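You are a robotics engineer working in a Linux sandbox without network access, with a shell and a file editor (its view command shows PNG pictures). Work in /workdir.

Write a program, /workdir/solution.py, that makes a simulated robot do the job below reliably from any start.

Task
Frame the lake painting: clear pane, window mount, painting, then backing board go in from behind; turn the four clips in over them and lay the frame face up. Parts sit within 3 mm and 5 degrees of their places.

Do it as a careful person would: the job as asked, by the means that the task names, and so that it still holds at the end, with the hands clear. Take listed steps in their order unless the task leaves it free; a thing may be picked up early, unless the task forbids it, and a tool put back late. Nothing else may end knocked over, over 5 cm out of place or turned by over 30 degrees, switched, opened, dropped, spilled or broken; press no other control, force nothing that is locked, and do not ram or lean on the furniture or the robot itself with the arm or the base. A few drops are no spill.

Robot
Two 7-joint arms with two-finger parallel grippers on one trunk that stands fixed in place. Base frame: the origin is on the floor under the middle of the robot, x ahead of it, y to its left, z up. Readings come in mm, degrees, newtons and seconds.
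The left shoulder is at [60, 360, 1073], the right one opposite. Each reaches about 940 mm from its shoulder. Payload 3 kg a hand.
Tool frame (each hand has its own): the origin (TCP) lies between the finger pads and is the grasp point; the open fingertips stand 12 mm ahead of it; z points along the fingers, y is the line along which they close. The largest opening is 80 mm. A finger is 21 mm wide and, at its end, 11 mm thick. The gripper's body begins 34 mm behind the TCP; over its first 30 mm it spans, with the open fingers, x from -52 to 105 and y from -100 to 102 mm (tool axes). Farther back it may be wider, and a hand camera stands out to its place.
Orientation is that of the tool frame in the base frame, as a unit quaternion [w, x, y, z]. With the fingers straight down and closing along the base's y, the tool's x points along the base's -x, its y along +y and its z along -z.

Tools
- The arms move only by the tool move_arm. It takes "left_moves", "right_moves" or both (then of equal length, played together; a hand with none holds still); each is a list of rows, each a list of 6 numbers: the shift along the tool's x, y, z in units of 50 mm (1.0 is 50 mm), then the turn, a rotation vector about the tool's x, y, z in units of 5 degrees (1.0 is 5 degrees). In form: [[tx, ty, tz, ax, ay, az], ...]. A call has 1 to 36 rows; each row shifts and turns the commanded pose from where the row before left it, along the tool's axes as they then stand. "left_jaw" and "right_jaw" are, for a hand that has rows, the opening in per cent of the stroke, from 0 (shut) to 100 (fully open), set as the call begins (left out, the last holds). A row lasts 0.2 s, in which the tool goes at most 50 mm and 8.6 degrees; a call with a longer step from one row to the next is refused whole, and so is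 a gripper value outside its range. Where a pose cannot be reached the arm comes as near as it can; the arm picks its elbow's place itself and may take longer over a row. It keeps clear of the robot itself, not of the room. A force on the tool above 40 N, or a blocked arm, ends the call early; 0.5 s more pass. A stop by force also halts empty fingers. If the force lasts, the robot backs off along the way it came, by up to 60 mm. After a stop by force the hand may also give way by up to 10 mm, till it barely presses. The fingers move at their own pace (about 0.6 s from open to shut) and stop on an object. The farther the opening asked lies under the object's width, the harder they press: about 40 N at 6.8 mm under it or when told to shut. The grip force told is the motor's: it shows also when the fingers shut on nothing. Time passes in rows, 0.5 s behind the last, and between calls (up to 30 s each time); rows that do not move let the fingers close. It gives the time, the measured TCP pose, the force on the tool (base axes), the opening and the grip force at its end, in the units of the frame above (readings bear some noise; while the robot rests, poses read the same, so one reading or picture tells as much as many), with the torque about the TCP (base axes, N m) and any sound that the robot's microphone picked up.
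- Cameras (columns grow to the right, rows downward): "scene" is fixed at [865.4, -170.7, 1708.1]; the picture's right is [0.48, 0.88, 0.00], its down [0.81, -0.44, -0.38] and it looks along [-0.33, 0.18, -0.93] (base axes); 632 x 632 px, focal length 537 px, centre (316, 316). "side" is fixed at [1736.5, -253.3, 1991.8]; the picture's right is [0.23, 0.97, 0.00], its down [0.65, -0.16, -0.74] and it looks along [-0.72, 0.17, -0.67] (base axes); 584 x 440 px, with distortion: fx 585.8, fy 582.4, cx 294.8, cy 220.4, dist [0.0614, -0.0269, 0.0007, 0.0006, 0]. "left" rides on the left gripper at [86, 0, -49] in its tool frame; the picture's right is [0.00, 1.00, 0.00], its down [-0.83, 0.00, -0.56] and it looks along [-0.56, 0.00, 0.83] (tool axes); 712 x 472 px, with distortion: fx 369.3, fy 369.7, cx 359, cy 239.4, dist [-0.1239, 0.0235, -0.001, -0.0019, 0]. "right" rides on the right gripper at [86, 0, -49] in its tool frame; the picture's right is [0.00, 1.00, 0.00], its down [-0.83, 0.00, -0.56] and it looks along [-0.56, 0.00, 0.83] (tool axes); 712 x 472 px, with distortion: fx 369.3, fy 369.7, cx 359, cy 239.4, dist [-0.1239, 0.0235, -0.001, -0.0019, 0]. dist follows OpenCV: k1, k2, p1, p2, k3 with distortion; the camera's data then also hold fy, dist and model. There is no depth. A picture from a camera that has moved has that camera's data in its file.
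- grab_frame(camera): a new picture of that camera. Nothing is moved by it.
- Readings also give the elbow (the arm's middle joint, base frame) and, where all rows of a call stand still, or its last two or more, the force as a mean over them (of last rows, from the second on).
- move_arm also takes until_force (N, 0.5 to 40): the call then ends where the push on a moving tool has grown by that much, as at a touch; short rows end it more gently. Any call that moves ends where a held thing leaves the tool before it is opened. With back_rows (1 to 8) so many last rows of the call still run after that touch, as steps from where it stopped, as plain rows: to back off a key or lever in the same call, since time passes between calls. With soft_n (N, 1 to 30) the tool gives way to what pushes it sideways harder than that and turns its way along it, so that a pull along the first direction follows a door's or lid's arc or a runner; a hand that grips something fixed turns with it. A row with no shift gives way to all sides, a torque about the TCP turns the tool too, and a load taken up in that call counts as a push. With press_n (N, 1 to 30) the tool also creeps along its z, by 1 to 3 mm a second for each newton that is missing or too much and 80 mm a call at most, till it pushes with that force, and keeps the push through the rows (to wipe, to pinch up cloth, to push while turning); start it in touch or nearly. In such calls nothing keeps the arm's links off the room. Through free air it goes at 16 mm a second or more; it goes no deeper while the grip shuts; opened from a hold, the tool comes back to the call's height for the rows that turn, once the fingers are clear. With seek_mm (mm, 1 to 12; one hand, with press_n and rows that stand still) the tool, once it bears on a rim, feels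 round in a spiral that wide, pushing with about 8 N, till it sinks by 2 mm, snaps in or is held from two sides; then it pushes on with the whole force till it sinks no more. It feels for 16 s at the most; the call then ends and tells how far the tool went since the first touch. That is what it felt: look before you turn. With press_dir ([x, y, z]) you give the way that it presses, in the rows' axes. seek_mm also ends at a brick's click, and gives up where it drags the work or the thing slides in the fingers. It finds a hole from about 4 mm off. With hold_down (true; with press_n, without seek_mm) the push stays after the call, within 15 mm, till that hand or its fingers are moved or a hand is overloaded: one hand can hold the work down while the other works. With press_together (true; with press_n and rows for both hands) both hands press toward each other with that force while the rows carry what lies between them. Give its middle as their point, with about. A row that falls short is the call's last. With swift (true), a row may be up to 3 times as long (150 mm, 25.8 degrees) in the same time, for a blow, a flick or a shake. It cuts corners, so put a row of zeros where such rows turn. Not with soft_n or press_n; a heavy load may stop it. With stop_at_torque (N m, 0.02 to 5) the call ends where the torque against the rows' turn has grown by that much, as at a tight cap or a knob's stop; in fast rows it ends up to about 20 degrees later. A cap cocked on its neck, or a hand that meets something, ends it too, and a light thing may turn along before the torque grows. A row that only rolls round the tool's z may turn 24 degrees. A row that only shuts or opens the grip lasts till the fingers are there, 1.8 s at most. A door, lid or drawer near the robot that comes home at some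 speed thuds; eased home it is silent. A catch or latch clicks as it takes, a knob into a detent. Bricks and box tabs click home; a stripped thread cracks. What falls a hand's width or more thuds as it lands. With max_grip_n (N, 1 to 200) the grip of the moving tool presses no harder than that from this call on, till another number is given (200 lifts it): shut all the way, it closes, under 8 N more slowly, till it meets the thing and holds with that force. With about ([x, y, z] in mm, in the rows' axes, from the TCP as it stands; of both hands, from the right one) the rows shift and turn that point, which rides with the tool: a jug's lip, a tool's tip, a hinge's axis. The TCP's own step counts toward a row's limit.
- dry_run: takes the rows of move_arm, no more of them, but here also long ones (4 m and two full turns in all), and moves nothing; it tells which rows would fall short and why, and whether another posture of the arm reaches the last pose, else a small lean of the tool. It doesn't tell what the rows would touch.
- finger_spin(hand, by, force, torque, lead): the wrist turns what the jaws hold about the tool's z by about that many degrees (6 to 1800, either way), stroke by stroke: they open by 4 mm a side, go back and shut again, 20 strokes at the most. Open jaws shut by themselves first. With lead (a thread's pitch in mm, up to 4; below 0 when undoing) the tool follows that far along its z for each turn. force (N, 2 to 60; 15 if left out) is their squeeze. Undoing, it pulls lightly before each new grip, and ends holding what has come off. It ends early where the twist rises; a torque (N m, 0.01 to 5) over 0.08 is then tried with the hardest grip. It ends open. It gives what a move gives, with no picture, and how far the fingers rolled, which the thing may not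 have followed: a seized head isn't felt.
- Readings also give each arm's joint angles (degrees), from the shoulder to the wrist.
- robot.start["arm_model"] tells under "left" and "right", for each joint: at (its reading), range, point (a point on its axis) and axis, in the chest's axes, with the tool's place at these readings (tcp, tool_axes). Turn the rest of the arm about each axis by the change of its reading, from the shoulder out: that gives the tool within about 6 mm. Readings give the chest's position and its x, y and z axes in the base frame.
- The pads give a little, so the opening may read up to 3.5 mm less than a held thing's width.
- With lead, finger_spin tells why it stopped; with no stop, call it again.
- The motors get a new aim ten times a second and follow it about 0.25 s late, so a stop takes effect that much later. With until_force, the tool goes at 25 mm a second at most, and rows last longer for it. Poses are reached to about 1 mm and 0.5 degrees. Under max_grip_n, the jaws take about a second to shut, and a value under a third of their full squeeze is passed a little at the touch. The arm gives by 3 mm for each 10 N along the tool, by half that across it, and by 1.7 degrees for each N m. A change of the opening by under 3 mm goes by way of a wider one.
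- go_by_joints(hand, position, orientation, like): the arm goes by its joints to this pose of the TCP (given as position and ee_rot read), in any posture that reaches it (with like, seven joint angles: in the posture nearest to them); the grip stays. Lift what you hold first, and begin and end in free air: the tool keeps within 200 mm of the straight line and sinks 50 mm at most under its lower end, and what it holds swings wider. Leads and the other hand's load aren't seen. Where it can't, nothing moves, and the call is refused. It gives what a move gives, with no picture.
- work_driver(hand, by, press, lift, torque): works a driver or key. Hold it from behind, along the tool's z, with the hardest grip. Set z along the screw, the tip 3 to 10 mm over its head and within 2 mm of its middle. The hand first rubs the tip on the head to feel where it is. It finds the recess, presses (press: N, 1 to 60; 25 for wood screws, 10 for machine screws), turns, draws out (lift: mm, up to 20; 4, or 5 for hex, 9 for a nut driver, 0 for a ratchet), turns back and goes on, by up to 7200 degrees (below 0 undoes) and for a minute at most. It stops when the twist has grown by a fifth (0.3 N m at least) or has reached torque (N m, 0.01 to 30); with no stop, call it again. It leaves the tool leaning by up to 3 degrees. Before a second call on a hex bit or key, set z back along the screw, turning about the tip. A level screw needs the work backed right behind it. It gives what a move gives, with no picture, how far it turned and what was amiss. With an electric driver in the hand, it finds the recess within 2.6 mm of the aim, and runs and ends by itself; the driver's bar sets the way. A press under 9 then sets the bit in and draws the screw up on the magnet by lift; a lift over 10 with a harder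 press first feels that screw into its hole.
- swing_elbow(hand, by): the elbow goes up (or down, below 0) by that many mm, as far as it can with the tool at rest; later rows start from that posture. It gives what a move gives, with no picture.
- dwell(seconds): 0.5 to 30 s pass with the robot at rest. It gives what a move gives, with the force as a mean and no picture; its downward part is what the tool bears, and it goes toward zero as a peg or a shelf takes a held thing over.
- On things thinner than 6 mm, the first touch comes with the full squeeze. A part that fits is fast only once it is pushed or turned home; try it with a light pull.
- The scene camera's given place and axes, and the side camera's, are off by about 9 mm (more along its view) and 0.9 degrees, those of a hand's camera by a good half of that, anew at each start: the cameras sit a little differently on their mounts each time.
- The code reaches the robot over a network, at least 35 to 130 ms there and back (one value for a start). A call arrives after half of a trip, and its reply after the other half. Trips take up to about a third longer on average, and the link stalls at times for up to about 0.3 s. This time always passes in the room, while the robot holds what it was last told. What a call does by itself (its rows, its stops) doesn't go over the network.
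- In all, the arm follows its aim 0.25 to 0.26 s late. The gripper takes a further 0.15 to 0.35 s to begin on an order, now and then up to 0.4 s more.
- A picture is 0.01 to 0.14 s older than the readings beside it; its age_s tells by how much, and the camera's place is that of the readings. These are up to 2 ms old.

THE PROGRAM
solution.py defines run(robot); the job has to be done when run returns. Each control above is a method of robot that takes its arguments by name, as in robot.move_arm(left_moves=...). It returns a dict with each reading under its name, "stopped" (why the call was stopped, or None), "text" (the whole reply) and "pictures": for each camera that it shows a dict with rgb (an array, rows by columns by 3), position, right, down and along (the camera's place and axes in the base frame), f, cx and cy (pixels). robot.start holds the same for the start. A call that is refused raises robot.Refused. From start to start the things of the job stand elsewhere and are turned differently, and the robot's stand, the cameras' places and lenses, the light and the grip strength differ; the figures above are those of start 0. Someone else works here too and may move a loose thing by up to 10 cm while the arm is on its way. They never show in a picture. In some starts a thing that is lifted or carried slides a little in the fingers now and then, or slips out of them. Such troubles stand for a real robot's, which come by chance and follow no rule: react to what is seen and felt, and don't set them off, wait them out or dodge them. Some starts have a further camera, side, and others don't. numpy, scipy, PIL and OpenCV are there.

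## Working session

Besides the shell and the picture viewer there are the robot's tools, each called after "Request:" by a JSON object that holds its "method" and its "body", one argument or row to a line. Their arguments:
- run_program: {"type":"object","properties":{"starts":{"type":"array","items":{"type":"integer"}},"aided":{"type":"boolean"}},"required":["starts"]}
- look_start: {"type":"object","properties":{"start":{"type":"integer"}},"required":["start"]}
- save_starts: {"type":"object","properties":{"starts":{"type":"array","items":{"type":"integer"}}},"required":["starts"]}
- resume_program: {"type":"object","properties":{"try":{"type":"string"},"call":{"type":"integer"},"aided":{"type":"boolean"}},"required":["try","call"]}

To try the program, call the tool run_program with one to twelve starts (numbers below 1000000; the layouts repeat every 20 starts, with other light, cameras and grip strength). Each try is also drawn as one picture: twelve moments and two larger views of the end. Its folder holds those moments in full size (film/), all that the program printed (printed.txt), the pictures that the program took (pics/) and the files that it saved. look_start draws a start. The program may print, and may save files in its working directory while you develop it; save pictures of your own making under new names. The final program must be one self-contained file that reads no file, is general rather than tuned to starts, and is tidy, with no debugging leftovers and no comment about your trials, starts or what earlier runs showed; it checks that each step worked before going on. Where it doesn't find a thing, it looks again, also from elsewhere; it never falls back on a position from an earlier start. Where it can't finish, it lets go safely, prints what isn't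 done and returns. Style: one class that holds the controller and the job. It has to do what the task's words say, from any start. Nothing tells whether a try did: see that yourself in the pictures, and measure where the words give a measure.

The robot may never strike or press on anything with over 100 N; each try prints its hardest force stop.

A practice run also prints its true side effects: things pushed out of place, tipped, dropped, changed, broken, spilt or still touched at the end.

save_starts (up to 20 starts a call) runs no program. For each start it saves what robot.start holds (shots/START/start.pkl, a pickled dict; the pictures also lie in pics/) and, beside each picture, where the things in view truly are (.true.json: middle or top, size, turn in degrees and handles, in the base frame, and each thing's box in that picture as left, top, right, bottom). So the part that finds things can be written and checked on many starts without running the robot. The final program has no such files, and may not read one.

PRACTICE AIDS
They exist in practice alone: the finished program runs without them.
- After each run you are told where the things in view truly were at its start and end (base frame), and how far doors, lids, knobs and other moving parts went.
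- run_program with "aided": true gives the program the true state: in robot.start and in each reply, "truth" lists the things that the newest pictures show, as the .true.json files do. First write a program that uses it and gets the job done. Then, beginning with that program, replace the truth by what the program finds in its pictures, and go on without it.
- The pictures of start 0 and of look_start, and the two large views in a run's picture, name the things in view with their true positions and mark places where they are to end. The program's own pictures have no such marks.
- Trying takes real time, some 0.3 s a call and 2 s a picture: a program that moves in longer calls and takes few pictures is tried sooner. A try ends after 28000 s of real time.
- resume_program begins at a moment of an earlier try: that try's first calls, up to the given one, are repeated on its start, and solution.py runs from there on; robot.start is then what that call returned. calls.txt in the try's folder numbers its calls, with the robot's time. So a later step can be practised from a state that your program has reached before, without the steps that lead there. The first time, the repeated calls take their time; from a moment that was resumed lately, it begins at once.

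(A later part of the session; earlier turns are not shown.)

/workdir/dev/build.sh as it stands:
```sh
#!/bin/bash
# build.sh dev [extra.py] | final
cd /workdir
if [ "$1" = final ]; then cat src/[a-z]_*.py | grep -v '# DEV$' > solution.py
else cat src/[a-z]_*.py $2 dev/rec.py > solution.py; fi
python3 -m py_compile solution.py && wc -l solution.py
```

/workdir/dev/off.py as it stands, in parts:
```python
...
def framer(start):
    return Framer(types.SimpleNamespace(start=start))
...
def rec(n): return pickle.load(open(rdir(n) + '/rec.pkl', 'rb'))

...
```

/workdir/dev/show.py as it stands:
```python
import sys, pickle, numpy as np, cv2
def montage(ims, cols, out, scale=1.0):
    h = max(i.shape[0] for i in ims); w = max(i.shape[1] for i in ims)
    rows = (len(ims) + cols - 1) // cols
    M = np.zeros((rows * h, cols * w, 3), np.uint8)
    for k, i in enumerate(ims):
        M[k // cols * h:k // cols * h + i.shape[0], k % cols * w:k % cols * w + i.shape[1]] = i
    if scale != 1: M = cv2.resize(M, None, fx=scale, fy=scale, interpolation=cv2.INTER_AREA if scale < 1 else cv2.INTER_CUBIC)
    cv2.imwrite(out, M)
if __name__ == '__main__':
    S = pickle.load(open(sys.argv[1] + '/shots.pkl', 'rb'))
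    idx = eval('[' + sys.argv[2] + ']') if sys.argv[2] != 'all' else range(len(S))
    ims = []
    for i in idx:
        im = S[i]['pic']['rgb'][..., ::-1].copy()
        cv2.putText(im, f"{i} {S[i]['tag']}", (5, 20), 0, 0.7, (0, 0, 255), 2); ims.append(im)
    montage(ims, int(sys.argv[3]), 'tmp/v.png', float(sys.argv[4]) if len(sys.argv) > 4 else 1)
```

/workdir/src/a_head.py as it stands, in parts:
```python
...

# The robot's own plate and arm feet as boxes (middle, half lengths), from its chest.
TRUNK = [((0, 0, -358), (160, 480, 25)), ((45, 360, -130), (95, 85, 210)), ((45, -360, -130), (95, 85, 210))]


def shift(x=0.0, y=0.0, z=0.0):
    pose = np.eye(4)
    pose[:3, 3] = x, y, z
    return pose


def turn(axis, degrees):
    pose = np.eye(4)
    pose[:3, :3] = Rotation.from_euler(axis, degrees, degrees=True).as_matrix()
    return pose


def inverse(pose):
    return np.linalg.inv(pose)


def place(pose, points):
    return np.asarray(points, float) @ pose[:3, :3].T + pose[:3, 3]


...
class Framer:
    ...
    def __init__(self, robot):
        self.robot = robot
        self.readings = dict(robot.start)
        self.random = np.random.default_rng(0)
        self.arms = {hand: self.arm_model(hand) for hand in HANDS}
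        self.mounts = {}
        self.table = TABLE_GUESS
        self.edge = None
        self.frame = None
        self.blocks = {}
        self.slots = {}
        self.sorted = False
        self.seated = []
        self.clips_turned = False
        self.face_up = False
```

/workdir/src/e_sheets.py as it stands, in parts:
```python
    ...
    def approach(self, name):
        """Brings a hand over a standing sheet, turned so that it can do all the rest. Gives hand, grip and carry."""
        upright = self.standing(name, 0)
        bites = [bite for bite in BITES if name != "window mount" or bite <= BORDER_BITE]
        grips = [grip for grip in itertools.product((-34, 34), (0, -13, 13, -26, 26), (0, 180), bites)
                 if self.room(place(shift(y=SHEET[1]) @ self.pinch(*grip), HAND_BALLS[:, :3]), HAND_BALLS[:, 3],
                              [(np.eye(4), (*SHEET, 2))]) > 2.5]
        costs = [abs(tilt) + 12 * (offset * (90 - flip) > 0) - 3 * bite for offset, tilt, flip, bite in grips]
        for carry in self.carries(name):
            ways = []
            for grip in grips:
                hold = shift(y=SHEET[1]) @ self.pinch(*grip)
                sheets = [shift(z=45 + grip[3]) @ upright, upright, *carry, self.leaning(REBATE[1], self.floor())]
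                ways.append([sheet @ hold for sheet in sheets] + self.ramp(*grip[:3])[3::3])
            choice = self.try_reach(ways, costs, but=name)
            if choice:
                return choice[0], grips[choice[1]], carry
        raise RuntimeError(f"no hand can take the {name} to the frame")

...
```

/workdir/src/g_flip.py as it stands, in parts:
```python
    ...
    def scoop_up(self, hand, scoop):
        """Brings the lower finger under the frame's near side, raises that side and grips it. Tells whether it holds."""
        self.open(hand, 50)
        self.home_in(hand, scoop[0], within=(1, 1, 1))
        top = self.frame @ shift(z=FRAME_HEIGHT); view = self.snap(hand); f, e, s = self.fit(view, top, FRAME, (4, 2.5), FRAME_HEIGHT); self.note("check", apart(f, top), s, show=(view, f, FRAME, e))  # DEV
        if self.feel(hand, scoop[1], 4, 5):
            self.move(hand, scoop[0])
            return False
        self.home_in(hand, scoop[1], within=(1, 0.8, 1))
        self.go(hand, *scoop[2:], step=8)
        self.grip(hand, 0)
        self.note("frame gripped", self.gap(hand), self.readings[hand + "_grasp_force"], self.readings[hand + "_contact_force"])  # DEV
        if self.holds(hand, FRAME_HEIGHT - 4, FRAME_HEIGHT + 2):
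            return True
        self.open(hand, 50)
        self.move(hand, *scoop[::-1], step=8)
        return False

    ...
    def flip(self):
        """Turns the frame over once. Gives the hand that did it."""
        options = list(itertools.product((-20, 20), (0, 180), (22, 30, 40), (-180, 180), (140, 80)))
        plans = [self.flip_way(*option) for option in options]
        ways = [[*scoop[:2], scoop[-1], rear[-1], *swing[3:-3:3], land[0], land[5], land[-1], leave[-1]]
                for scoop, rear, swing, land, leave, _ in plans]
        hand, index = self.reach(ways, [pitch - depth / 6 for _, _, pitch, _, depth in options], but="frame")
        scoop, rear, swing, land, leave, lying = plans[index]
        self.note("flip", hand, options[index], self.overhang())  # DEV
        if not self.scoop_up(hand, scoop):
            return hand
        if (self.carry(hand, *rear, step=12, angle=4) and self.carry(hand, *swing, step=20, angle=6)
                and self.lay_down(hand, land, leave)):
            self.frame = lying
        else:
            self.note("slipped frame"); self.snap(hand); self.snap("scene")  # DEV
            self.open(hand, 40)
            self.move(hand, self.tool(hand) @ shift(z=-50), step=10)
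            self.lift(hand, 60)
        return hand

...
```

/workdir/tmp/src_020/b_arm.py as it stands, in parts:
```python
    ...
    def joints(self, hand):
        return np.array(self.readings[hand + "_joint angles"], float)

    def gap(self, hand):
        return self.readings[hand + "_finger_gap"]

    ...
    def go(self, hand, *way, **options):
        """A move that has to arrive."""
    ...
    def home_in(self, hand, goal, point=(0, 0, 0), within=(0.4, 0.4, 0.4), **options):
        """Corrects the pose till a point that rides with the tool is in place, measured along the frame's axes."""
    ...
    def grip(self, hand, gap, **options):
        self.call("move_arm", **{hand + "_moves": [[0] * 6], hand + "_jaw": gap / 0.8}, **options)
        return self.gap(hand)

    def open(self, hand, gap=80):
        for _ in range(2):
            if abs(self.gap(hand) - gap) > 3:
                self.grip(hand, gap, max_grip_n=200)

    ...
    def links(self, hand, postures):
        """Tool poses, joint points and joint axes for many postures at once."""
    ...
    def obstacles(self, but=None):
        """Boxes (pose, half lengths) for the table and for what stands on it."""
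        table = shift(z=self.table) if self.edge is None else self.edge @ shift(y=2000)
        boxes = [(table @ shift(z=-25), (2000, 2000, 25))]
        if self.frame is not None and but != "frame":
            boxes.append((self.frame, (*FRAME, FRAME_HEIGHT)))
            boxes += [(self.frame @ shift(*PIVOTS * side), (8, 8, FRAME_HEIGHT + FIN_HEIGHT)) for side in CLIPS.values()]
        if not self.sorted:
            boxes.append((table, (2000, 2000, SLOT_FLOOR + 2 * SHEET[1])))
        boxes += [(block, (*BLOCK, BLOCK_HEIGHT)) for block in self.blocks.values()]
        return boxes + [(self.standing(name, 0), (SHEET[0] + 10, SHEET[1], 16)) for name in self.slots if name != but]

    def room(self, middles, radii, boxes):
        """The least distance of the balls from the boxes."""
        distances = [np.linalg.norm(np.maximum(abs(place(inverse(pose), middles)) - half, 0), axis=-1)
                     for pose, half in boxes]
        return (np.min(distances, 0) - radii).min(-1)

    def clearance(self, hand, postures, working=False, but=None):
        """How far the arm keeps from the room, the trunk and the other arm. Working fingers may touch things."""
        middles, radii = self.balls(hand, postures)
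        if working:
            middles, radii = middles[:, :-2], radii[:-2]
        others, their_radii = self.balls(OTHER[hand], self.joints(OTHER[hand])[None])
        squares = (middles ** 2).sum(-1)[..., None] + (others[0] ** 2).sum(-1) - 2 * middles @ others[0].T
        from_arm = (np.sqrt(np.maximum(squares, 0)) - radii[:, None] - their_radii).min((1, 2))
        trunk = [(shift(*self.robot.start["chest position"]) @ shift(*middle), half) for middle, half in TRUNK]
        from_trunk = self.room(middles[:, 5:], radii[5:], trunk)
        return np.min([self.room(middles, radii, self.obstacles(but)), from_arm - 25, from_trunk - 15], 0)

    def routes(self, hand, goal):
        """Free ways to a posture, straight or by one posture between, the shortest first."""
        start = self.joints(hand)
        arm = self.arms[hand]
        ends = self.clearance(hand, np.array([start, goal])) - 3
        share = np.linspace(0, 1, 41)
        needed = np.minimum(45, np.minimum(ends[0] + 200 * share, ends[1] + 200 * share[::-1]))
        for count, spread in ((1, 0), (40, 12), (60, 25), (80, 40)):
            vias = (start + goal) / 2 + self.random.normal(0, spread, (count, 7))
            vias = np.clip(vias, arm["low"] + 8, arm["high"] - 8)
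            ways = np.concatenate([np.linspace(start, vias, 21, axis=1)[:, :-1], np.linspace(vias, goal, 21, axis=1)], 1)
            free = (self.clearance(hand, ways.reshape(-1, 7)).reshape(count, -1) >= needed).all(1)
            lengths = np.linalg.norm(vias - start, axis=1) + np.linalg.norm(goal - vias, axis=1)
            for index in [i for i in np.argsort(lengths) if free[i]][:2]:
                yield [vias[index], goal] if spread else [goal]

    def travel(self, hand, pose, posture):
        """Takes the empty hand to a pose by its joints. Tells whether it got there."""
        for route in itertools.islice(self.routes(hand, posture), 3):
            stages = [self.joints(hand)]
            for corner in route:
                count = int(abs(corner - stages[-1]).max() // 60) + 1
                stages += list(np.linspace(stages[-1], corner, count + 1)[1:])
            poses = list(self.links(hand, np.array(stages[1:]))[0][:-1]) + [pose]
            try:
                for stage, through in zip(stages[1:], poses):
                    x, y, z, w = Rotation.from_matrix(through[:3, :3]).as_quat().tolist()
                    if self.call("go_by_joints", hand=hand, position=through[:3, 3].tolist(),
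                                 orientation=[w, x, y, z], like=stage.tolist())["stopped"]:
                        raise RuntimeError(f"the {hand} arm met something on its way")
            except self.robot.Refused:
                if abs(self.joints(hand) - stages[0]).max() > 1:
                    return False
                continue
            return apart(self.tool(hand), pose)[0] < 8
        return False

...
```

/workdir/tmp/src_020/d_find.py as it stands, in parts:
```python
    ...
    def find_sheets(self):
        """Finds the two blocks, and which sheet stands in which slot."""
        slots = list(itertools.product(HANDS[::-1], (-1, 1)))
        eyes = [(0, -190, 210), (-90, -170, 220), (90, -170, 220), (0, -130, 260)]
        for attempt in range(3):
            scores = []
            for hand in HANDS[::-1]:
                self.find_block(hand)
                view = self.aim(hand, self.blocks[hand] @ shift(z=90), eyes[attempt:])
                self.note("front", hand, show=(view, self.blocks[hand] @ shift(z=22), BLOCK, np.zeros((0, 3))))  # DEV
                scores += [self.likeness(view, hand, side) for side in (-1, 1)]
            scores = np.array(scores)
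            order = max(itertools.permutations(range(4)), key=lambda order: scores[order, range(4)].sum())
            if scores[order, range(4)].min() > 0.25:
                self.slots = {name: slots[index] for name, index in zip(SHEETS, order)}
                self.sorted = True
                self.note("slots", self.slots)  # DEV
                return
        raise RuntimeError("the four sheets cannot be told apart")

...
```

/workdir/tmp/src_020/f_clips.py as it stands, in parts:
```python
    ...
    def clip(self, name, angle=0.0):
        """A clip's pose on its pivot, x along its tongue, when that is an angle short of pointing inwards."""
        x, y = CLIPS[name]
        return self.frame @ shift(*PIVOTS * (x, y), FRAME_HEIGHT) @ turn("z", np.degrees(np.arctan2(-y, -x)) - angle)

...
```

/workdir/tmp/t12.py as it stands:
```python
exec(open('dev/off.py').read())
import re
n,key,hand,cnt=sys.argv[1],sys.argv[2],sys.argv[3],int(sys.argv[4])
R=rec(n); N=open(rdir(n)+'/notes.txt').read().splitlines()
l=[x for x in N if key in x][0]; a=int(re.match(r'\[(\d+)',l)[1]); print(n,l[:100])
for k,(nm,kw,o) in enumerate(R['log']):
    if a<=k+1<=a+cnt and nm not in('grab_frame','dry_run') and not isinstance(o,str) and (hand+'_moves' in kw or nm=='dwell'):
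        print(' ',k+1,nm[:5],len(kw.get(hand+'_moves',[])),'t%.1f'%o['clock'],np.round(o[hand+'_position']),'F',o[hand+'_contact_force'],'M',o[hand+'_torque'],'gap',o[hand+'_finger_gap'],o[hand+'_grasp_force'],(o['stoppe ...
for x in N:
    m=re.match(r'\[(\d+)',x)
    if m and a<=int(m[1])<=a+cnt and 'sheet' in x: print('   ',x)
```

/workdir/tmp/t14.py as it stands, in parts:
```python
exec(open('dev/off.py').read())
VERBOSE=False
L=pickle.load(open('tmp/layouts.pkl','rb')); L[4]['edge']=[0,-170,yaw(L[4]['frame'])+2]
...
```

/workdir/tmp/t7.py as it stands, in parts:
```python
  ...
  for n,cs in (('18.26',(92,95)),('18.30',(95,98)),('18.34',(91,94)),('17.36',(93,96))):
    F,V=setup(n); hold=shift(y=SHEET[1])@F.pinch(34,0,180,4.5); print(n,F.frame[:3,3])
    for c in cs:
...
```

Request:
{"method": "run_program", "body": {
  "starts": [62,64,65,71]
}}

```text
start 62: the program ran to its end; ended at 724 s after 418 calls; force stops 0; side effects: none; picture: runs/021_start62/film.png
truly, at the start (base frame, mm): 
truly, at the end (base frame, mm): picture frame middle [545.0, -79.0, 779.0], turned 136.0 degrees; clear pane middle [546.0, -78.0, 778.0], turned 136.0 degrees; window mount middle [546.0, -78.0, 776.0], turned 136.0 degrees; lake painting middle [546.0, -78.0, 774.0], turned 136.0 degrees; backing board middle [547.0, -78.0, 771.0], turned 136.0 degrees; water mister middle [658.0, 502.0, 872.0], turned -105.0 degrees; kitchen scale middle [530.0, 318.0, 769.0], turned -45.0 degrees
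truly, parts that move: back frame clip turns from 0 (shut) to 90 (open) degrees: 0 at the start, 0 to 89.8 on the way, 89.3 at the end; left frame clip turns from 0 (shut) to 90 (open) degrees: 0 at the start, 0 to 89.2 on the way, 89.2 at the end; front frame clip turns from 0 (shut) to 90 (open) degrees: 0 at the start, 0 to 90 on the way, 89.7 at the end; right frame clip turns from 0 (shut) to 90 (open) degrees: 0 at the start, 0 to 89.9 on the way, 89.9 at the end; kitchen scale tare button slides from 0 (shut) to 2 (open) mm: -0 at the start, -0 to -0 on the way, -0 at the end; water mister trigger turns from 0 (shut) to 20 (open) degrees: -0 at the start, -0 to -0 on the way, -0 at the end
The painting is framed.

start 64: the program ran to its end; ended at 701 s after 411 calls; force stops 0; side effects: none; picture: runs/021_start64/film.png
truly, at the start (base frame, mm): picture frame middle [711.0, 41.0, 769.0], turned -47.0 degrees; clear pane middle [523.0, 223.0, 829.0], turned -43.0 degrees; window mount middle [835.0, -166.0, 829.0], turned -56.0 degrees; lake painting middle [553.0, 255.0, 829.0], turned -43.0 degrees; backing board middle [871.0, -142.0, 829.0], turned -56.0 degrees; kitchen scale tare button middle [650.0, 289.0, 779.0], slid to -0.0 (shut 0.0, open 2.0); slotted block middle [535.0, 236.0, 771.0], turned -43.0 degrees; kitchen scale middle [672.0, 389.0, 769.0], turned -45.0 degrees; sponge middle [728.0, 271.0, 776.0]; left frame clip middle [639.0, 111.0, 782.0], turned to 0.0 degrees (shut 0.0, open 90.0); eraser middle [810.0, 202.0, 766.0], turned -20.0 degrees; front frame clip middle [763.0, 95.0, 782.0], turned to 0.0 degrees (shut 0.0, open 90.0); water mister middle [799.0, 573.0, 872.0], turned -105.0 degrees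; water mister trigger middle [807.0, 603.0, 940.0], turned to -0.0 degrees (shut 0.0, open 20.0); back frame clip middle [659.0, -14.0, 782.0], turned to 0.0 degrees (shut 0.0, open 90.0)
truly, at the end (base frame, mm): picture frame middle [674.0, 5.0, 779.0], turned 136.0 degrees; clear pane middle [675.0, 5.0, 778.0], turned 136.0 degrees; window mount middle [675.0, 5.0, 776.0], turned 136.0 degrees; lake painting middle [675.0, 5.0, 774.0], turned 136.0 degrees; backing board middle [674.0, 5.0, 771.0], turned 136.0 degrees; kitchen scale middle [672.0, 389.0, 769.0], turned -45.0 degrees; water mister middle [799.0, 573.0, 872.0], turned -105.0 degrees
truly, parts that move: kitchen scale tare button slides from 0 (shut) to 2 (open) mm: -0 at the start, -0 to -0 on the way, -0 at the end; left frame clip turns from 0 (shut) to 90 (open) degrees: 0 at the start, 0 to 90 on the way, 90 at the end; front frame clip turns from 0 (shut) to 90 (open) degrees: 0 at the start, 0 to 90 on the way, 89.4 at the end; water mister trigger turns from 0 (shut) to 20 (open) degrees: -0 at the start, -0 to -0 on the way, -0 at the end; back frame clip turns from 0 (shut) to 90 (open) degrees: 0 at the start, 0 to 90 on the way, 89.7 at the end; right frame clip turns from 0 (shut) to 90 (open) degrees: 0 at the start, 0 to 89.4 on the way, 89.4 at the end
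The painting is framed.

start 65: the program ran to its end; ended at 676 s after 393 calls; force stops 0; side effects: none; picture: runs/021_start65/film.png
truly, at the start (base frame, mm): picture frame middle [583.0, 28.0, 769.0], turned -49.0 degrees; clear pane middle [311.0, 179.0, 829.0], turned -79.0 degrees; window mount middle [697.0, -203.0, 829.0], turned -47.0 degrees; lake painting middle [354.0, 187.0, 829.0], turned -79.0 degrees; backing board middle [729.0, -172.0, 829.0], turned -47.0 degrees; kitchen scale tare button middle [508.0, 289.0, 779.0], slid to -0.0 (shut 0.0, open 2.0); sponge middle [586.0, 271.0, 776.0]; slotted block middle [710.0, -190.0, 771.0], turned -47.0 degrees; kitchen scale middle [530.0, 389.0, 769.0], turned -45.0 degrees; right frame clip middle [652.0, -45.0, 782.0], turned to 0.0 degrees (shut 0.0, open 90.0); back frame clip middle [529.0, -24.0, 782.0], turned to 0.0 degrees (shut 0.0, open 90.0); eraser middle [668.0, 202.0, 766.0], turned -20.0 degrees; left frame clip middle [514.0, 101.0, 782.0], turned to 0.0 degrees (shut 0.0, open 90.0); water mister trigger middle [665.0, 603.0, 940.0], turned to -0.0 degrees (shut 0.0, open 20.0); water mister middle [657.0, 573.0, 872.0], turned -105.0 degrees; front frame clip middle [637.0, 81.0, 782.0], turned to 0.0 degrees (shut 0.0, open 90.0)
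truly, at the end (base frame, mm): picture frame middle [541.0, -8.0, 779.0], turned 135.0 degrees; clear pane middle [542.0, -7.0, 778.0], turned 135.0 degrees; window mount middle [541.0, -7.0, 776.0], turned 135.0 degrees; lake painting middle [541.0, -7.0, 774.0], turned 135.0 degrees; backing board middle [542.0, -8.0, 771.0], turned 135.0 degrees; water mister trigger middle [665.0, 603.0, 940.0], turned to -0.0 degrees (shut 0.0, open 20.0); water mister middle [657.0, 573.0, 872.0], turned -105.0 degrees; kitchen scale middle [530.0, 389.0, 769.0], turned -45.0 degrees; kitchen scale tare button middle [508.0, 289.0, 779.0], slid to -0.0 (shut 0.0, open 2.0)
truly, parts that move: kitchen scale tare button slides from 0 (shut) to 2 (open) mm: -0 at the start, -0 to -0 on the way, -0 at the end; right frame clip turns from 0 (shut) to 90 (open) degrees: 0 at the start, 0 to 89.8 on the way, 89.8 at the end; back frame clip turns from 0 (shut) to 90 (open) degrees: 0 at the start, 0 to 90 on the way, 90 at the end; left frame clip turns from 0 (shut) to 90 (open) degrees: 0 at the start, 0 to 90 on the way, 90 at the end; water mister trigger turns from 0 (shut) to 20 (open) degrees: -0 at the start, -0 to -0 on the way, -0 at the end; front frame clip turns from 0 (shut) to 90 (open) degrees: 0 at the start, 0 to 90 on the way, 89.7 at the end
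The painting is framed.

start 71: the program ran to its end; ended at 703 s after 418 calls; force stops 0; side effects: art frame on the floor; art pane on the floor; art mount on the floor; art lake on the floor; art back on the floor; picture: runs/021_start71/film.png
truly, at the start (base frame, mm): picture frame middle [514.0, -45.0, 769.0], turned -38.0 degrees; clear pane middle [382.0, 168.0, 829.0], turned -48.0 degrees; window mount middle [692.0, -247.0, 829.0], turned -59.0 degrees; lake painting middle [415.0, 197.0, 829.0], turned -48.0 degrees; backing board middle [730.0, -224.0, 829.0], turned -59.0 degrees; right frame clip middle [596.0, -104.0, 782.0], turned to 0.0 degrees (shut 0.0, open 90.0); slotted block middle [708.0, -237.0, 771.0], turned -59.0 degrees; sponge middle [586.0, 201.0, 776.0]; kitchen scale tare button middle [508.0, 219.0, 779.0], slid to -0.0 (shut 0.0, open 2.0); back frame clip middle [471.0, -107.0, 782.0], turned to 0.0 degrees (shut 0.0, open 90.0); kitchen scale middle [530.0, 318.0, 769.0], turned -45.0 degrees; eraser middle [668.0, 131.0, 766.0], turned -20.0 degrees; slotted block middle [396.0, 180.0, 771.0], turned -48.0 degrees; front frame clip middle [558.0, 16.0, 782.0], turned to 0.0 degrees (shut 0.0, open 90.0); water mister middle [657.0, 502.0, 872.0], turned -105.0 degrees; left frame clip middle [433.0, 14.0, 782.0], turned to 0.0 degrees (shut 0.0, open 90.0)
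truly, at the end (base frame, mm): picture frame middle [274.0, -407.0, 19.0], turned -23.0 degrees; clear pane middle [273.0, -408.0, 18.0], turned -23.0 degrees; window mount middle [273.0, -407.0, 16.0], turned -24.0 degrees; lake painting middle [273.0, -407.0, 14.0], turned -24.0 degrees; backing board middle [273.0, -408.0, 11.0], turned -23.0 degrees; water mister middle [657.0, 502.0, 872.0], turned -105.0 degrees; kitchen scale middle [530.0, 318.0, 769.0], turned -45.0 degrees
truly, parts that move: right frame clip turns from 0 (shut) to 90 (open) degrees: 0 at the start, 0 to 90 on the way, 90 at the end; kitchen scale tare button slides from 0 (shut) to 2 (open) mm: -0 at the start, -0 to -0 on the way, -0 at the end; back frame clip turns from 0 (shut) to 90 (open) degrees: 0 at the start, 0 to 90 on the way, 90 at the end; front frame clip turns from 0 (shut) to 90 (open) degrees: 0 at the start, 0 to 90 on the way, 90 at the end; left frame clip turns from 0 (shut) to 90 (open) degrees: 0 at the start, 0 to 90 on the way, 90 at the end; water mister trigger turns from 0 (shut) to 20 (open) degrees: -0 at the start, -0 to -0 on the way, -0 at the end
Stopped: the frame is nowhere to be seen.
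Not done: the frame does not lie face up.
```

```bash
cd /workdir && python3 dev/sumry.py 021; grep -h "wall" runs/021_*/notes.txt | cut -c1-90; grep -n "flip " -A12 runs/021_start71/notes.txt | cut -c1-140; python3 tmp/t12.py 21.71 'frame gripped' left 9
```

```text
021_start62 |l25 0.8 f0.1 |r17 1.3 f3.9 S(-0 -5 1° 1.00) f-0.9 |l25 1.2 S(-1 -1 2° 0.91) f-0.2 |r25 2.1 f-1.6 flip l(-20,180,22,-180,140) landed 2.43 low 22.10
021_start64 |l25 1.4 f-0.7 |r17 1.1 f-0.4 |l25 1.2 S(-0 -3 4° 0.89) f-0.1 |rt2617 2.5 f-0.8 flip l(-20,180,22,-180,140) landed 1.03 low 22.10
021_start65 P-0.8 |r25 1.4 f-0.2 |rt-1317 1.3 f-0.4 |r25 1.4 f-1.8 |r25 2.6 f-1.1 flip l(20,180,22,-180,140) landed 1.53 low 22.40
021_start71 |l25 1.4 f0.1 |r17 1.3 f-0.3 |l25 1.4 f-0.4 |r25 2.4 CAUGHT12/24 S(1 -8 5° 0.97) f-1.1 flip l(20,180,22,-180,140) RuntimeError: the frame is nowhere to be seen
[107 t=170] wall [0.48 0.84 1.66] [ 0.49 -0.36 -1.  ]
[172 t=281] wall [-0.31  0.6   0.87] [-0.41  0.72  0.  ]
[219 t=370] wall [-0.83  1.05  2.04] [ 0.19 -0.78 -0.1 ]
[265 t=458] wall [-0.58  1.36  2.03] [ 0.14 -0.15 -0.7 ]
[105 t=166] wall [0.39 1.41 1.07] [-0.06 -0.36 -0.1 ]
[158 t=258] wall [-0.04  0.72  1.58] [ 0.65 -0.33 -0.3 ]
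[205 t=350] wall [0.21 1.2  1.54] [ 1.23 -0.73 -0.9 ]
[257 t=444] wall [0.03 0.95 1.7 ] [-0.02  0.57 -0.6 ]
[102 t=161] wall [0.59 1.09 1.43] [-0.09  0.21 -0.9 ]
[151 t=255] wall [0.41 1.03 1.68] [ 0.36 -0.04  0.1 ]
[196 t=341] wall [-0.48  1.34  2.18] [-0.23  0.2  -0.2 ]
[239 t=425] wall [0.61 0.86 2.01] [-0.47  0.68  0.3 ]
[103 t=156] wall [-0.88  1.12  1.31] [ 0.34 -1.39  0.3 ]
[149 t=243] wall [-0.78  0.83  2.05] [ 0.49 -1.27  0.3 ]
[197 t=333] wall [0.56 1.53 2.01] [ 0.43 -0.55  0.3 ]
[246 t=425] wall [0.27 1.   1.79] [-0.24  0.95 -0.6 ]
206:[385 t=646] flip left (20, 180, 22, -180, 140) 26.73
207-[388 t=649] check (np.float64(0.0), np.float64(0.0)) 0.00 #49
208-[392 t=657] frame gripped 0.10 26.30 [0.3, -1.0, 0.3]
209-[394 t=662] reach 48 [('left', 2, 5), ('left', 1, 6), ('left', 3, 6), ('left', 2, 7), ('left', 4, 8)]
210-[401 t=678] frame left [ 363.41 -161.66  776.85] 10.52 0 0.00 #50
211-[401 t=678] reach 8 [('left', 0, 13), ('left', 7, 14), ('left', 2, 14), ('left', 0, 15), ('left', 1, 15)]
212-[405 t=683] frame scene [ 328.35 -251.29  781.25] -179.71 21 0.39 #51
213-[405 t=683] reach 48 [('left', 0, 9), ('left', 11, 10), ('left', 8, 10), ('left', 0, 10), ('left', 1, 11)]
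214-[410 t=690] frame left [ 660.63 -290.35  776.82] -149.08 17 0.31 #52
215-[410 t=690] reach 8 [('left', 5, 8), ('left', 6, 8), ('left', 7, 8), ('left', 0, 8), ('left', 6, 9)]
216-[411 t=693] reach 48 [('right', 0, 9), ('right', 1, 10), ('right', 4, 10), ('right', 0, 10), ('right', 11, 11)]
217-[416 t=700] frame right [ 660.85 -289.54  777.15] -149.15 17 0.31 #53
218-[416 t=700] Traceback (most recent call last):
21.71 [392 t=657] frame gripped 0.10 26.30 [0.3, -1.0, 0.3]
  392 move_ 1 t656.8 [ 450. -153.  829.] F [0.3, -1.0, 0.3] M [0.02, -0.01, 0.0] gap 0.1 26.3  []
  393 move_ 1 t658.0 [ 450. -153.  829.] F [-0.3, 0.2, -0.6] M [0.0, -0.01, 0.0] gap 49.8 0.1  []
  394 move_ 19 t662.4 [ 414. -198.  794.] F [0.9, 0.3, -0.7] M [0.0, 0.01, -0.02] gap 49.8 0.0  []
  399 move_ 1 t676.5 [ 512. -126.  943.] F [0.1, -0.3, -1.1] M [0.01, 0.01, -0.02] gap 79.3 0.0  []
  400 dwell 0 t677.6 [ 512. -126.  943.] F [0.0, -0.2, -0.5] M [-0.02, -0.01, 0.03] gap 79.3 0.0  []
```

View /workdir/runs/021_start71/film.png

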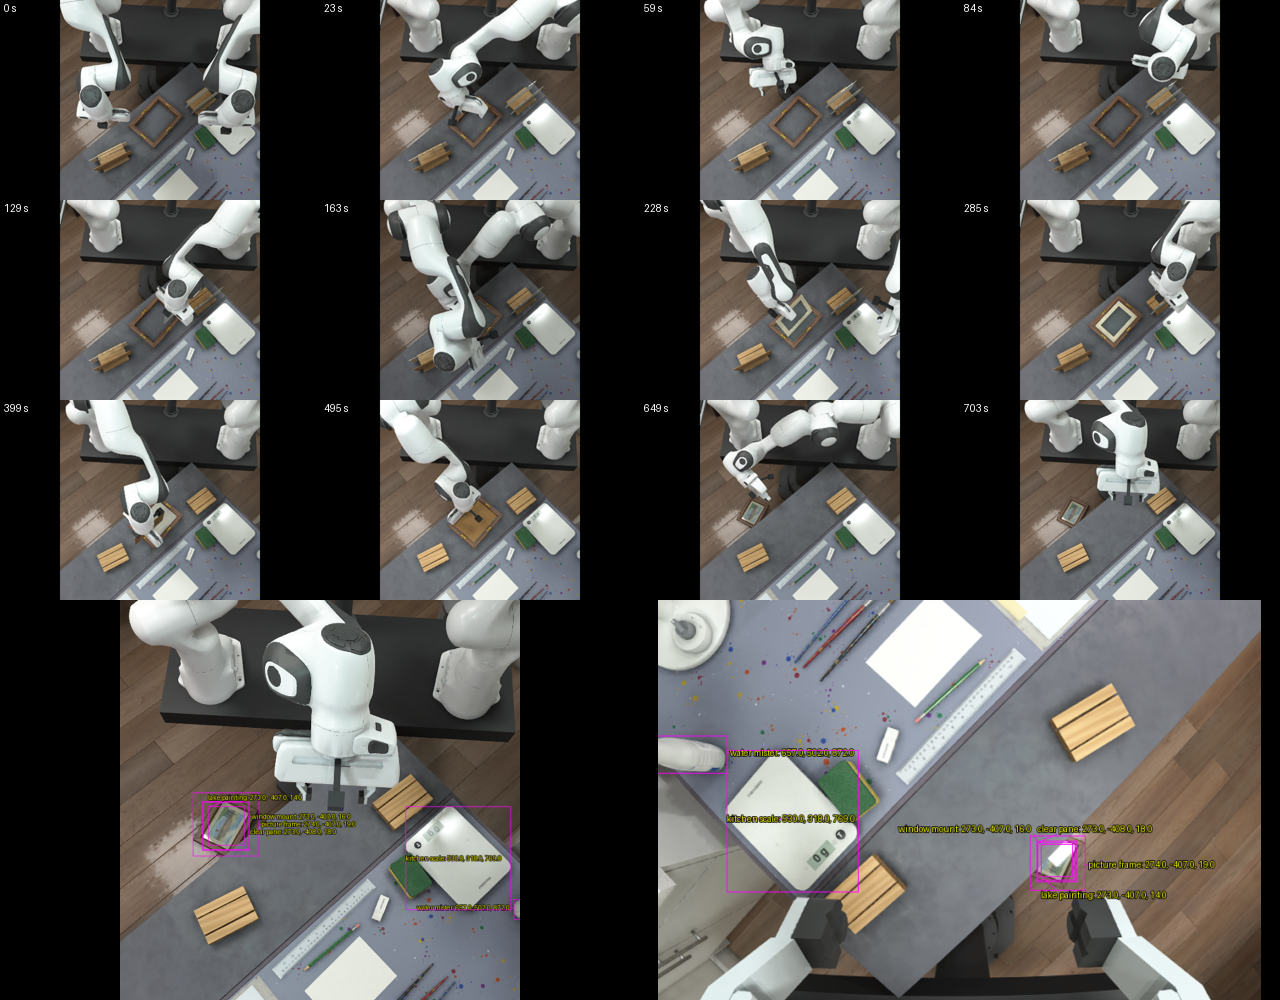

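```bash
cd /workdir && grep -n "flip " -B9 runs/021_start71/notes.txt | cut -c1-140; python3 - <<'EOF'
exec(open('dev/off.py').read())
R=rec('21.71')
for k in range(377,389):
    n,kw,o=R['log'][k]
    if n in('grab_frame','dry_run'): print(k+1,n); continue
    print(k+1,n,kw.get('hand'),np.round(kw.get('like',0)),'->',np.round(o['left_joint angles']),np.round(o['left_position']),o['clock'],[l for l in o['text'].splitlines() if 'sound' in l.lower() or 'heard' in l.lower() or 'thud' in l.lower()])
print(R['log'][384][2]['text'][:900]); print(R['log'][384][2].keys())
EOF
```

```text
197-[358 t=599] clip left -1.00 0.15 1.00
198-[358 t=599] reach 8 [('left', 0, 9), ('left', 1, 9), ('left', 0, 10), ('left', 2, 10), ('left', 7, 10)]
199-[360 t=603] reach 30 [('left', 15, 10), ('left', 15, 12), ('left', 0, 15), ('left', 0, 17), ('right', 0, 17)]
200-[370 t=616] fin left (180, 0, 0) 2.80
201-[373 t=621] reach 48 [('left', 11, 4), ('left', 0, 4), ('left', 1, 5), ('left', 10, 5), ('left', 1, 6)]
202-[378 t=627] frame left [473.56 -93.81 778.09] -39.68 53 0.98 #48
203-[378 t=627] blue 0.00 1.00
204-[378 t=627] reach 8 [('left', 0, 10), ('left', 7, 10), ('left', 6, 10), ('left', 7, 11), ('left', 6, 11)]
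205-[380 t=632] reach 48 [('left', 36, 26), ('left', 26, 27), ('left', 16, 29), ('left', 12, 29), ('left', 12, 29)]
206:[385 t=646] flip left (20, 180, 22, -180, 140) 26.73
378 grab_frame
379 go_by_joints left [ 18.  -3.   0. 126. -22.  58. -35.] -> [ 29.  -3. -11. 126. -22.  58. -35.] [ 569.  244. 1051.] 629.9 []
380 go_by_joints left [-22. -23.  -0. 134.  -0.  69.   0.] -> [-22. -23.  -0. 134.   0.  69.   0.] [ 459.  521. 1130.] 632.1 []
381 go_by_joints left [-22. -29. -37.  96. -18.  85.  -2.] -> [-22. -29. -37.  96. -18.  85.  -2.] [ 174.  824. 1408.] 637.5 []
382 go_by_joints left [-23. -35. -74.  59. -36. 101.  -4.] -> [-24. -34. -74.  59. -35. 100.  -4.] [-374.  736. 1457.] 639.3 []
383 go_by_joints left [ 25.  18. -37.  58. -44. 101.  22.] -> [ 23.  18. -35.  58. -45. 101.  22.] [ 626.  557. 1441.] 642.5 []
384 go_by_joints left [ 73.  70.   1.  57. -53. 100.  48.] -> [ 73.  70.  -0.  57. -52. 100.  47.] [ 413. -198.  795.] 645.8 ['heard: thud']
385 dry_run
386 move_arm None 0 -> [ 73.  71.  -0.  57. -52. 100.  47.] [ 412. -199.  794.] 648.0 []
387 dwell None 0 -> [ 73.  71.  -0.  57. -52. 100.  47.] [ 412. -199.  794.] 649.1 []
388 grab_frame
389 move_arm None 0 -> [ 70.  67.  -1.  67. -53.  93.  51.] [ 444. -162.  774.] 652.0 []
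every row is in reach
dict_keys(['stopped', 'text', 'every row is in reach', 'pictures'])
```

```bash
cd /workdir && cat > tmp/t15.py <<'EOF'
exec(open('dev/off.py').read())
R=rec('21.71'); F=framer(R['start']); F.readings.update(R['log'][382][2]); F.sorted=True
F.frame=shift(473.56,-93.81,760)@turn('z',-39.68); F.edge=F.frame@shift(y=-85.4+26.7)@turn('z',-5)
a=np.array(R['log'][382][2]['left_joint angles']); b=np.array(R['log'][383][2]['left_joint angles'])
Q=np.linspace(a,b,61)[-12:]; T=F.links('left',Q)[0]
for t,c in zip(T,F.clearance('left',Q)): print(place(inverse(F.frame),t[:3,3]).round(),round(c))
print(F.gap('left'))
# extent of all go_by_joints stages in recent runs
P=[]
for d in sorted(glob.glob('runs/02[01]_*')):
    for n,kw,o in pickle.load(open(d+'/rec.pkl','rb'))['log']:
        if n=='go_by_joints' and not isinstance(o,str): P.append(np.array(o[kw['hand']+'_position'])*[1,1 if kw['hand']=='left' else -1,1])
P=np.array(P); print(len(P)); print(np.percentile(P,[0,0.2,1,5,50,95,99,99.8,100],axis=0).round())
EOF
python3 tmp/t15.py; python3 - <<'EOF'
import cv2,glob,numpy as np
fs=[f for n in range(20) for f in glob.glob('/workdir/shots/%d/pics/*side.png'%n)]
print(fs); ims=[cv2.resize(cv2.imread(f),(560,420)) for f in fs[:4]]
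cv2.imwrite('/workdir/tmp/v.png',np.vstack([np.hstack(ims[:2]),np.hstack(ims[2:4])]))
EOF
```

```text
[ 86.  18. 161.] 65
[ 82.   4. 149.] 53
[ 78.  -9. 137.] 42
[ 73. -22. 125.] 33
[ 68. -35. 114.] 29
[ 62. -48. 102.] 26
[ 56. -60.  91.] 14
[ 50. -72.  79.] 4
[ 43. -84.  68.] 5
[ 36. -96.  56.] 15
[  28. -107.   45.] 26
[  20. -119.   34.] 23
80.1
2031
[[-374. -339.  794.]
 [ 212. -268.  795.]
 [ 339. -219.  838.]
 [ 436. -135.  842.]
 [ 574.  137. 1033.]
 [ 758.  521. 1157.]
 [ 816.  522. 1295.]
 [ 858.  572. 1440.]
 [ 889.  824. 1567.]]
['/workdir/shots/0/pics/000_side.png', '/workdir/shots/1/pics/000_side.png', '/workdir/shots/2/pics/000_side.png', '/workdir/shots/3/pics/000_side.png', '/workdir/shots/4/pics/000_side.png', '/workdir/shots/5/pics/000_side.png', '/workdir/shots/6/pics/000_side.png', '/workdir/shots/7/pics/000_side.png', '/workdir/shots/8/pics/000_side.png', '/workdir/shots/9/pics/000_side.png', '/workdir/shots/10/pics/000_side.png', '/workdir/shots/11/pics/000_side.png', '/workdir/shots/12/pics/000_side.png', '/workdir/shots/13/pics/000_side.png', '/workdir/shots/14/pics/000_side.png', '/workdir/shots/15/pics/000_side.png', '/workdir/shots/16/pics/000_side.png', '/workdir/shots/17/pics/000_side.png', '/workdir/shots/18/pics/000_side.png', '/workdir/shots/19/pics/000_side.png']
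```

View /workdir/tmp/v.png

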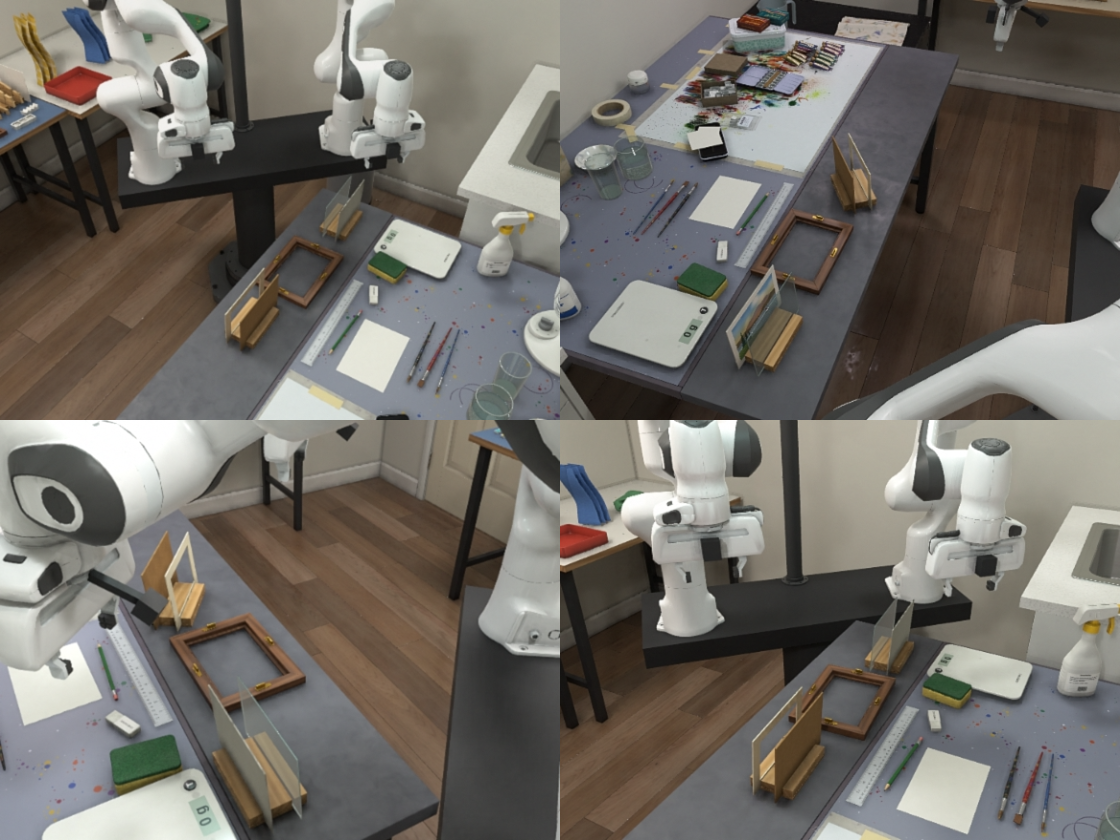

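```bash
cd /workdir && python3 - <<'EOF'
def sub(f, a, b, n=1):
    s=open(f).read(); assert s.count(a)>=1, (f,a); open(f,'w').write(s.replace(a,b,n))
s=open('src/b_arm.py').read()
a=s.index('    def routes('); b=s.index('    def travel(')
s=s[:a]+'''    def routes(self, hand, goal):
        """Ways to a posture, straight or by one posture between, that gain room as they leave their ends."""
        start, arm = self.joints(hand), self.arms[hand]
        ends = self.links(hand, np.array([start, goal]))[0][:, :3, 3]
        spare = self.clearance(hand, np.array([start, goal])) - 4
        share = 1 - np.cos(np.linspace(0, np.pi / 2, 24))[:, None]
        for count, spread in ((1, 0), (40, 10), (50, 20), (80, 32)):
            vias = (start + goal) / 2 + self.random.normal(0, spread, (count, 1, 7))
            vias = np.clip(vias, arm["low"] + 8, arm["high"] - 8)
            ways = np.concatenate([start + (vias - start) * share, goal + (vias - goal) * share[::-1]], 1).reshape(-1, 7)
            tools = self.links(hand, ways)[0][:, :3, 3]
            needed = np.minimum(45, (spare + 0.2 * np.linalg.norm(tools[:, None] - ends, axis=2)).min(1))
            free = (self.clearance(hand, ways) >= needed).reshape(count, -1).all(1)
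            lengths = np.linalg.norm(np.diff(tools.reshape(count, -1, 3), axis=1), axis=2).sum(1)
            for index in [i for i in np.argsort(lengths) if free[i]][:2]:
                self.note("via", hand, spread, lengths[index]) if spread else None  # DEV
                yield [vias[index, 0], goal] if spread else [goal]
        self.note("no route", hand, start, goal, spare)  # DEV

'''+s[b:]
open('src/b_arm.py','w').write(s)
sub('src/b_arm.py','''        if not self.sorted:
''','''        if self.sorted:
            boxes.append((self.beyond @ shift(y=2000), (2000, 2000, CLUTTER)))
        else:
''')
sub('src/b_arm.py','''        trunk = [(shift(*self.robot.start["chest position"]) @ shift(*middle), half) for middle, half in TRUNK]
        from_trunk = self.room(middles[:, 5:], radii[5:], trunk)
        return np.min([self.room(middles, radii, self.obstacles(but)), from_arm - 25, from_trunk - 15], 0)''',
'''        fence = [(shift(*self.robot.start["chest position"]) @ shift(*middle), half) for middle, half in FENCE]
        from_fence = self.room(middles[:, 5:], radii[5:], fence)
        return np.min([self.room(middles, radii, self.obstacles(but)), from_arm - 25, from_fence - 15], 0)''')
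sub('src/b_arm.py','keeps from the room, the trunk and the other arm','keeps from the things, the fence and the other arm')
sub('src/a_head.py','''# The robot's own plate and arm feet as boxes (middle, half lengths), from its chest.
TRUNK = [((0, 0, -358), (160, 480, 25)), ((45, 360, -130), (95, 85, 210)), ((45, -360, -130), (95, 85, 210))]
''','''# Where forearms and hands keep out, as boxes (middle, half lengths) from the chest: the robot's own plate and
# arm feet, and the unseen room behind and beside it.
FENCE = [((0, 0, -358), (160, 480, 25)), ((45, 360, -130), (95, 85, 210)), ((45, -360, -130), (95, 85, 210)),
         ((-1000, 0, 0), (1000, 2000, 2000)), ((0, 1780, 0), (2000, 1000, 2000)), ((0, -1780, 0), (2000, 1000, 2000))]
# Farther than this behind the frame's middle, other things of this height may stand.
STRIP, CLUTTER = 340.0, 250.0
''')
sub('src/a_head.py','''        self.sorted = False
''','''        self.beyond = None
''')
sub('src/b_arm.py','if self.sorted:','if self.beyond is not None:')
sub('src/d_find.py','''                self.sorted = True
''','''                self.beyond = self.frame @ shift(y=STRIP)
''')
sub('src/e_sheets.py','shift(z=45 + grip[3]) @ upright','shift(z=60 + grip[3]) @ upright')
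sub('src/g_flip.py','''        ways = [[*scoop[:2], scoop[-1],''','''        off = shift(*self.frame[:3, :3] @ (0, -15, 85))
        ways = [[off @ scoop[0], *scoop[:2], scoop[-1],''')
sub('src/g_flip.py','''        self.open(hand, 50)
        self.home_in(hand, scoop[0], within=(1, 1, 1))
''','''        self.go(hand, scoop[0], step=20, jaw=50)
        self.home_in(hand, scoop[0], within=(1, 1, 1))
''')
EOF
sed -i 's/F.sorted,F.table=\(.*\),True,760/F.table=\1,760; F.beyond=F.frame@shift(y=STRIP)/' tmp/t13.py tmp/t14.py
sed -i 's/    ways = \[\[\*scoop\[:2\]/    ways = [[shift(*F.frame[:3, :3] @ (0, -15, 85))@scoop[0],*scoop[:2]/' tmp/t14.py
cat >> tmp/t14.py <<'EOF'
    print('    routes',[len(r) for r in itertools.islice(F.routes(c[0][3],c[0][2]),1)], F.clearance(c[0][3],c[0][2][None]).round())
EOF
sed -i 's/^VERBOSE=False/VERBOSE=len(sys.argv)>1/' tmp/t14.py
for i in 0 10; do python3 tmp/t14.py $(seq $i $((i+9))) > tmp/o13_$i.txt 2>&1 & done; wait; cat tmp/o13_{0,10}.txt | tr '\n' ' ' | sed 's/ \([ 0-9][0-9] pull\)/\n\1/g; s/pull \[[^]]*\]//g' | cut -c1-150;  python3 tmp/t13.py 1 4 5 | sed 's/34,0,180,//g; s/try1 //g; s/z33 //g'
```

```text
 0   80 left (-20, 180, 22, -180, 140) 21 blockroom 51 [0 0 0 0 9 8 9 9 9 9 9 9 9 9 9 9 9 9 8 8 0 0 0]     routes [1] [72.]
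 1   48 right (20, 180, 40, 180, 140) 59 blockroom 54  via right 10 646.1145401098837     routes [2] [83.]
 2   62 left (-20, 180, 30, -180, 140) 28 blockroom 33      routes [1] [17.]
 3   46 left (-20, 180, 30, -180, 140) 30 blockroom 48      routes [1] [28.]
 4   74 left (-20, 180, 22, -180, 140) 20 blockroom 61      routes [1] [72.]
 5   50 left (20, 180, 22, -180, 140) 21 blockroom 71      routes [1] [12.]
 6   72 left (-20, 180, 22, -180, 140) 22 blockroom 40      routes [1] [34.]
 7   74 left (-20, 180, 22, -180, 140) 21 blockroom 74      routes [1] [36.]
 8   36 left (20, 180, 30, -180, 140) 28 blockroom 70      routes [1] [16.]
 9   68 left (-20, 180, 22, -180, 140) 22 blockroom 36      routes [1] [45.]
10   68 left (-20, 180, 22, -180, 140) 22 blockroom 53 [0 0 0 0 9 8 9 9 9 9 9 9 9 9 9 9 9 9 8 8 0 0 0]     routes [1] [72.]
11   56 left (20, 180, 22, -180, 140) 27 blockroom 66      routes [1] [13.]
12   68 left (-20, 180, 22, -180, 140) 30 blockroom 42      routes [1] [72.]
13   60 left (-20, 180, 30, -180, 140) 30 blockroom 36      routes [1] [31.]
14   68 left (-20, 180, 22, -180, 140) 21 blockroom 58      routes [1] [64.]
15   76 left (20, 180, 22, -180, 140) 21 blockroom 55      routes [1] [31.]
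16   25 right (20, 0, 22, 180, 140) 47 blockroom 54      routes [1] [17.]
17   80 left (-20, 180, 22, -180, 140) 20 blockroom 56      routes [1] [37.]
18   24 left (-20, 180, 40, -180, 140) 37 blockroom 50  via left 10 844.1761320313242     routes [2] [64.]
19   68 left (20, 180, 22, -180, 140) 20 blockroom 55      routes [1] [48.] 
 1 | l -34,13,0,17 len 271 ymin -57 1s | r 34,-13,180,17 len 340 ymin -111 1s | l -34,13,180,25 len 256 ymin -13 1s | r 34,-13,0,25 len 235 ymin -16 1s
 4 | l 25 len 265 ymin -16 2s | r -34,0,0,17 len 251 ymin -55 1s | l 25 len 264 ymin 28 2s | r -34,26,180,17 len 246 ymin -12 1s
 5 | r -34,0,0,25 len 378 ymin -148 2s | r 34,-13,180,17 len 273 ymin -69 2s | r -34,0,0,25 len 290 ymin -72 1s | r 25 len 253 ymin -25 1s
```

```bash
cd /workdir && dev/build.sh dev
```

```text
1417 solution.py
```

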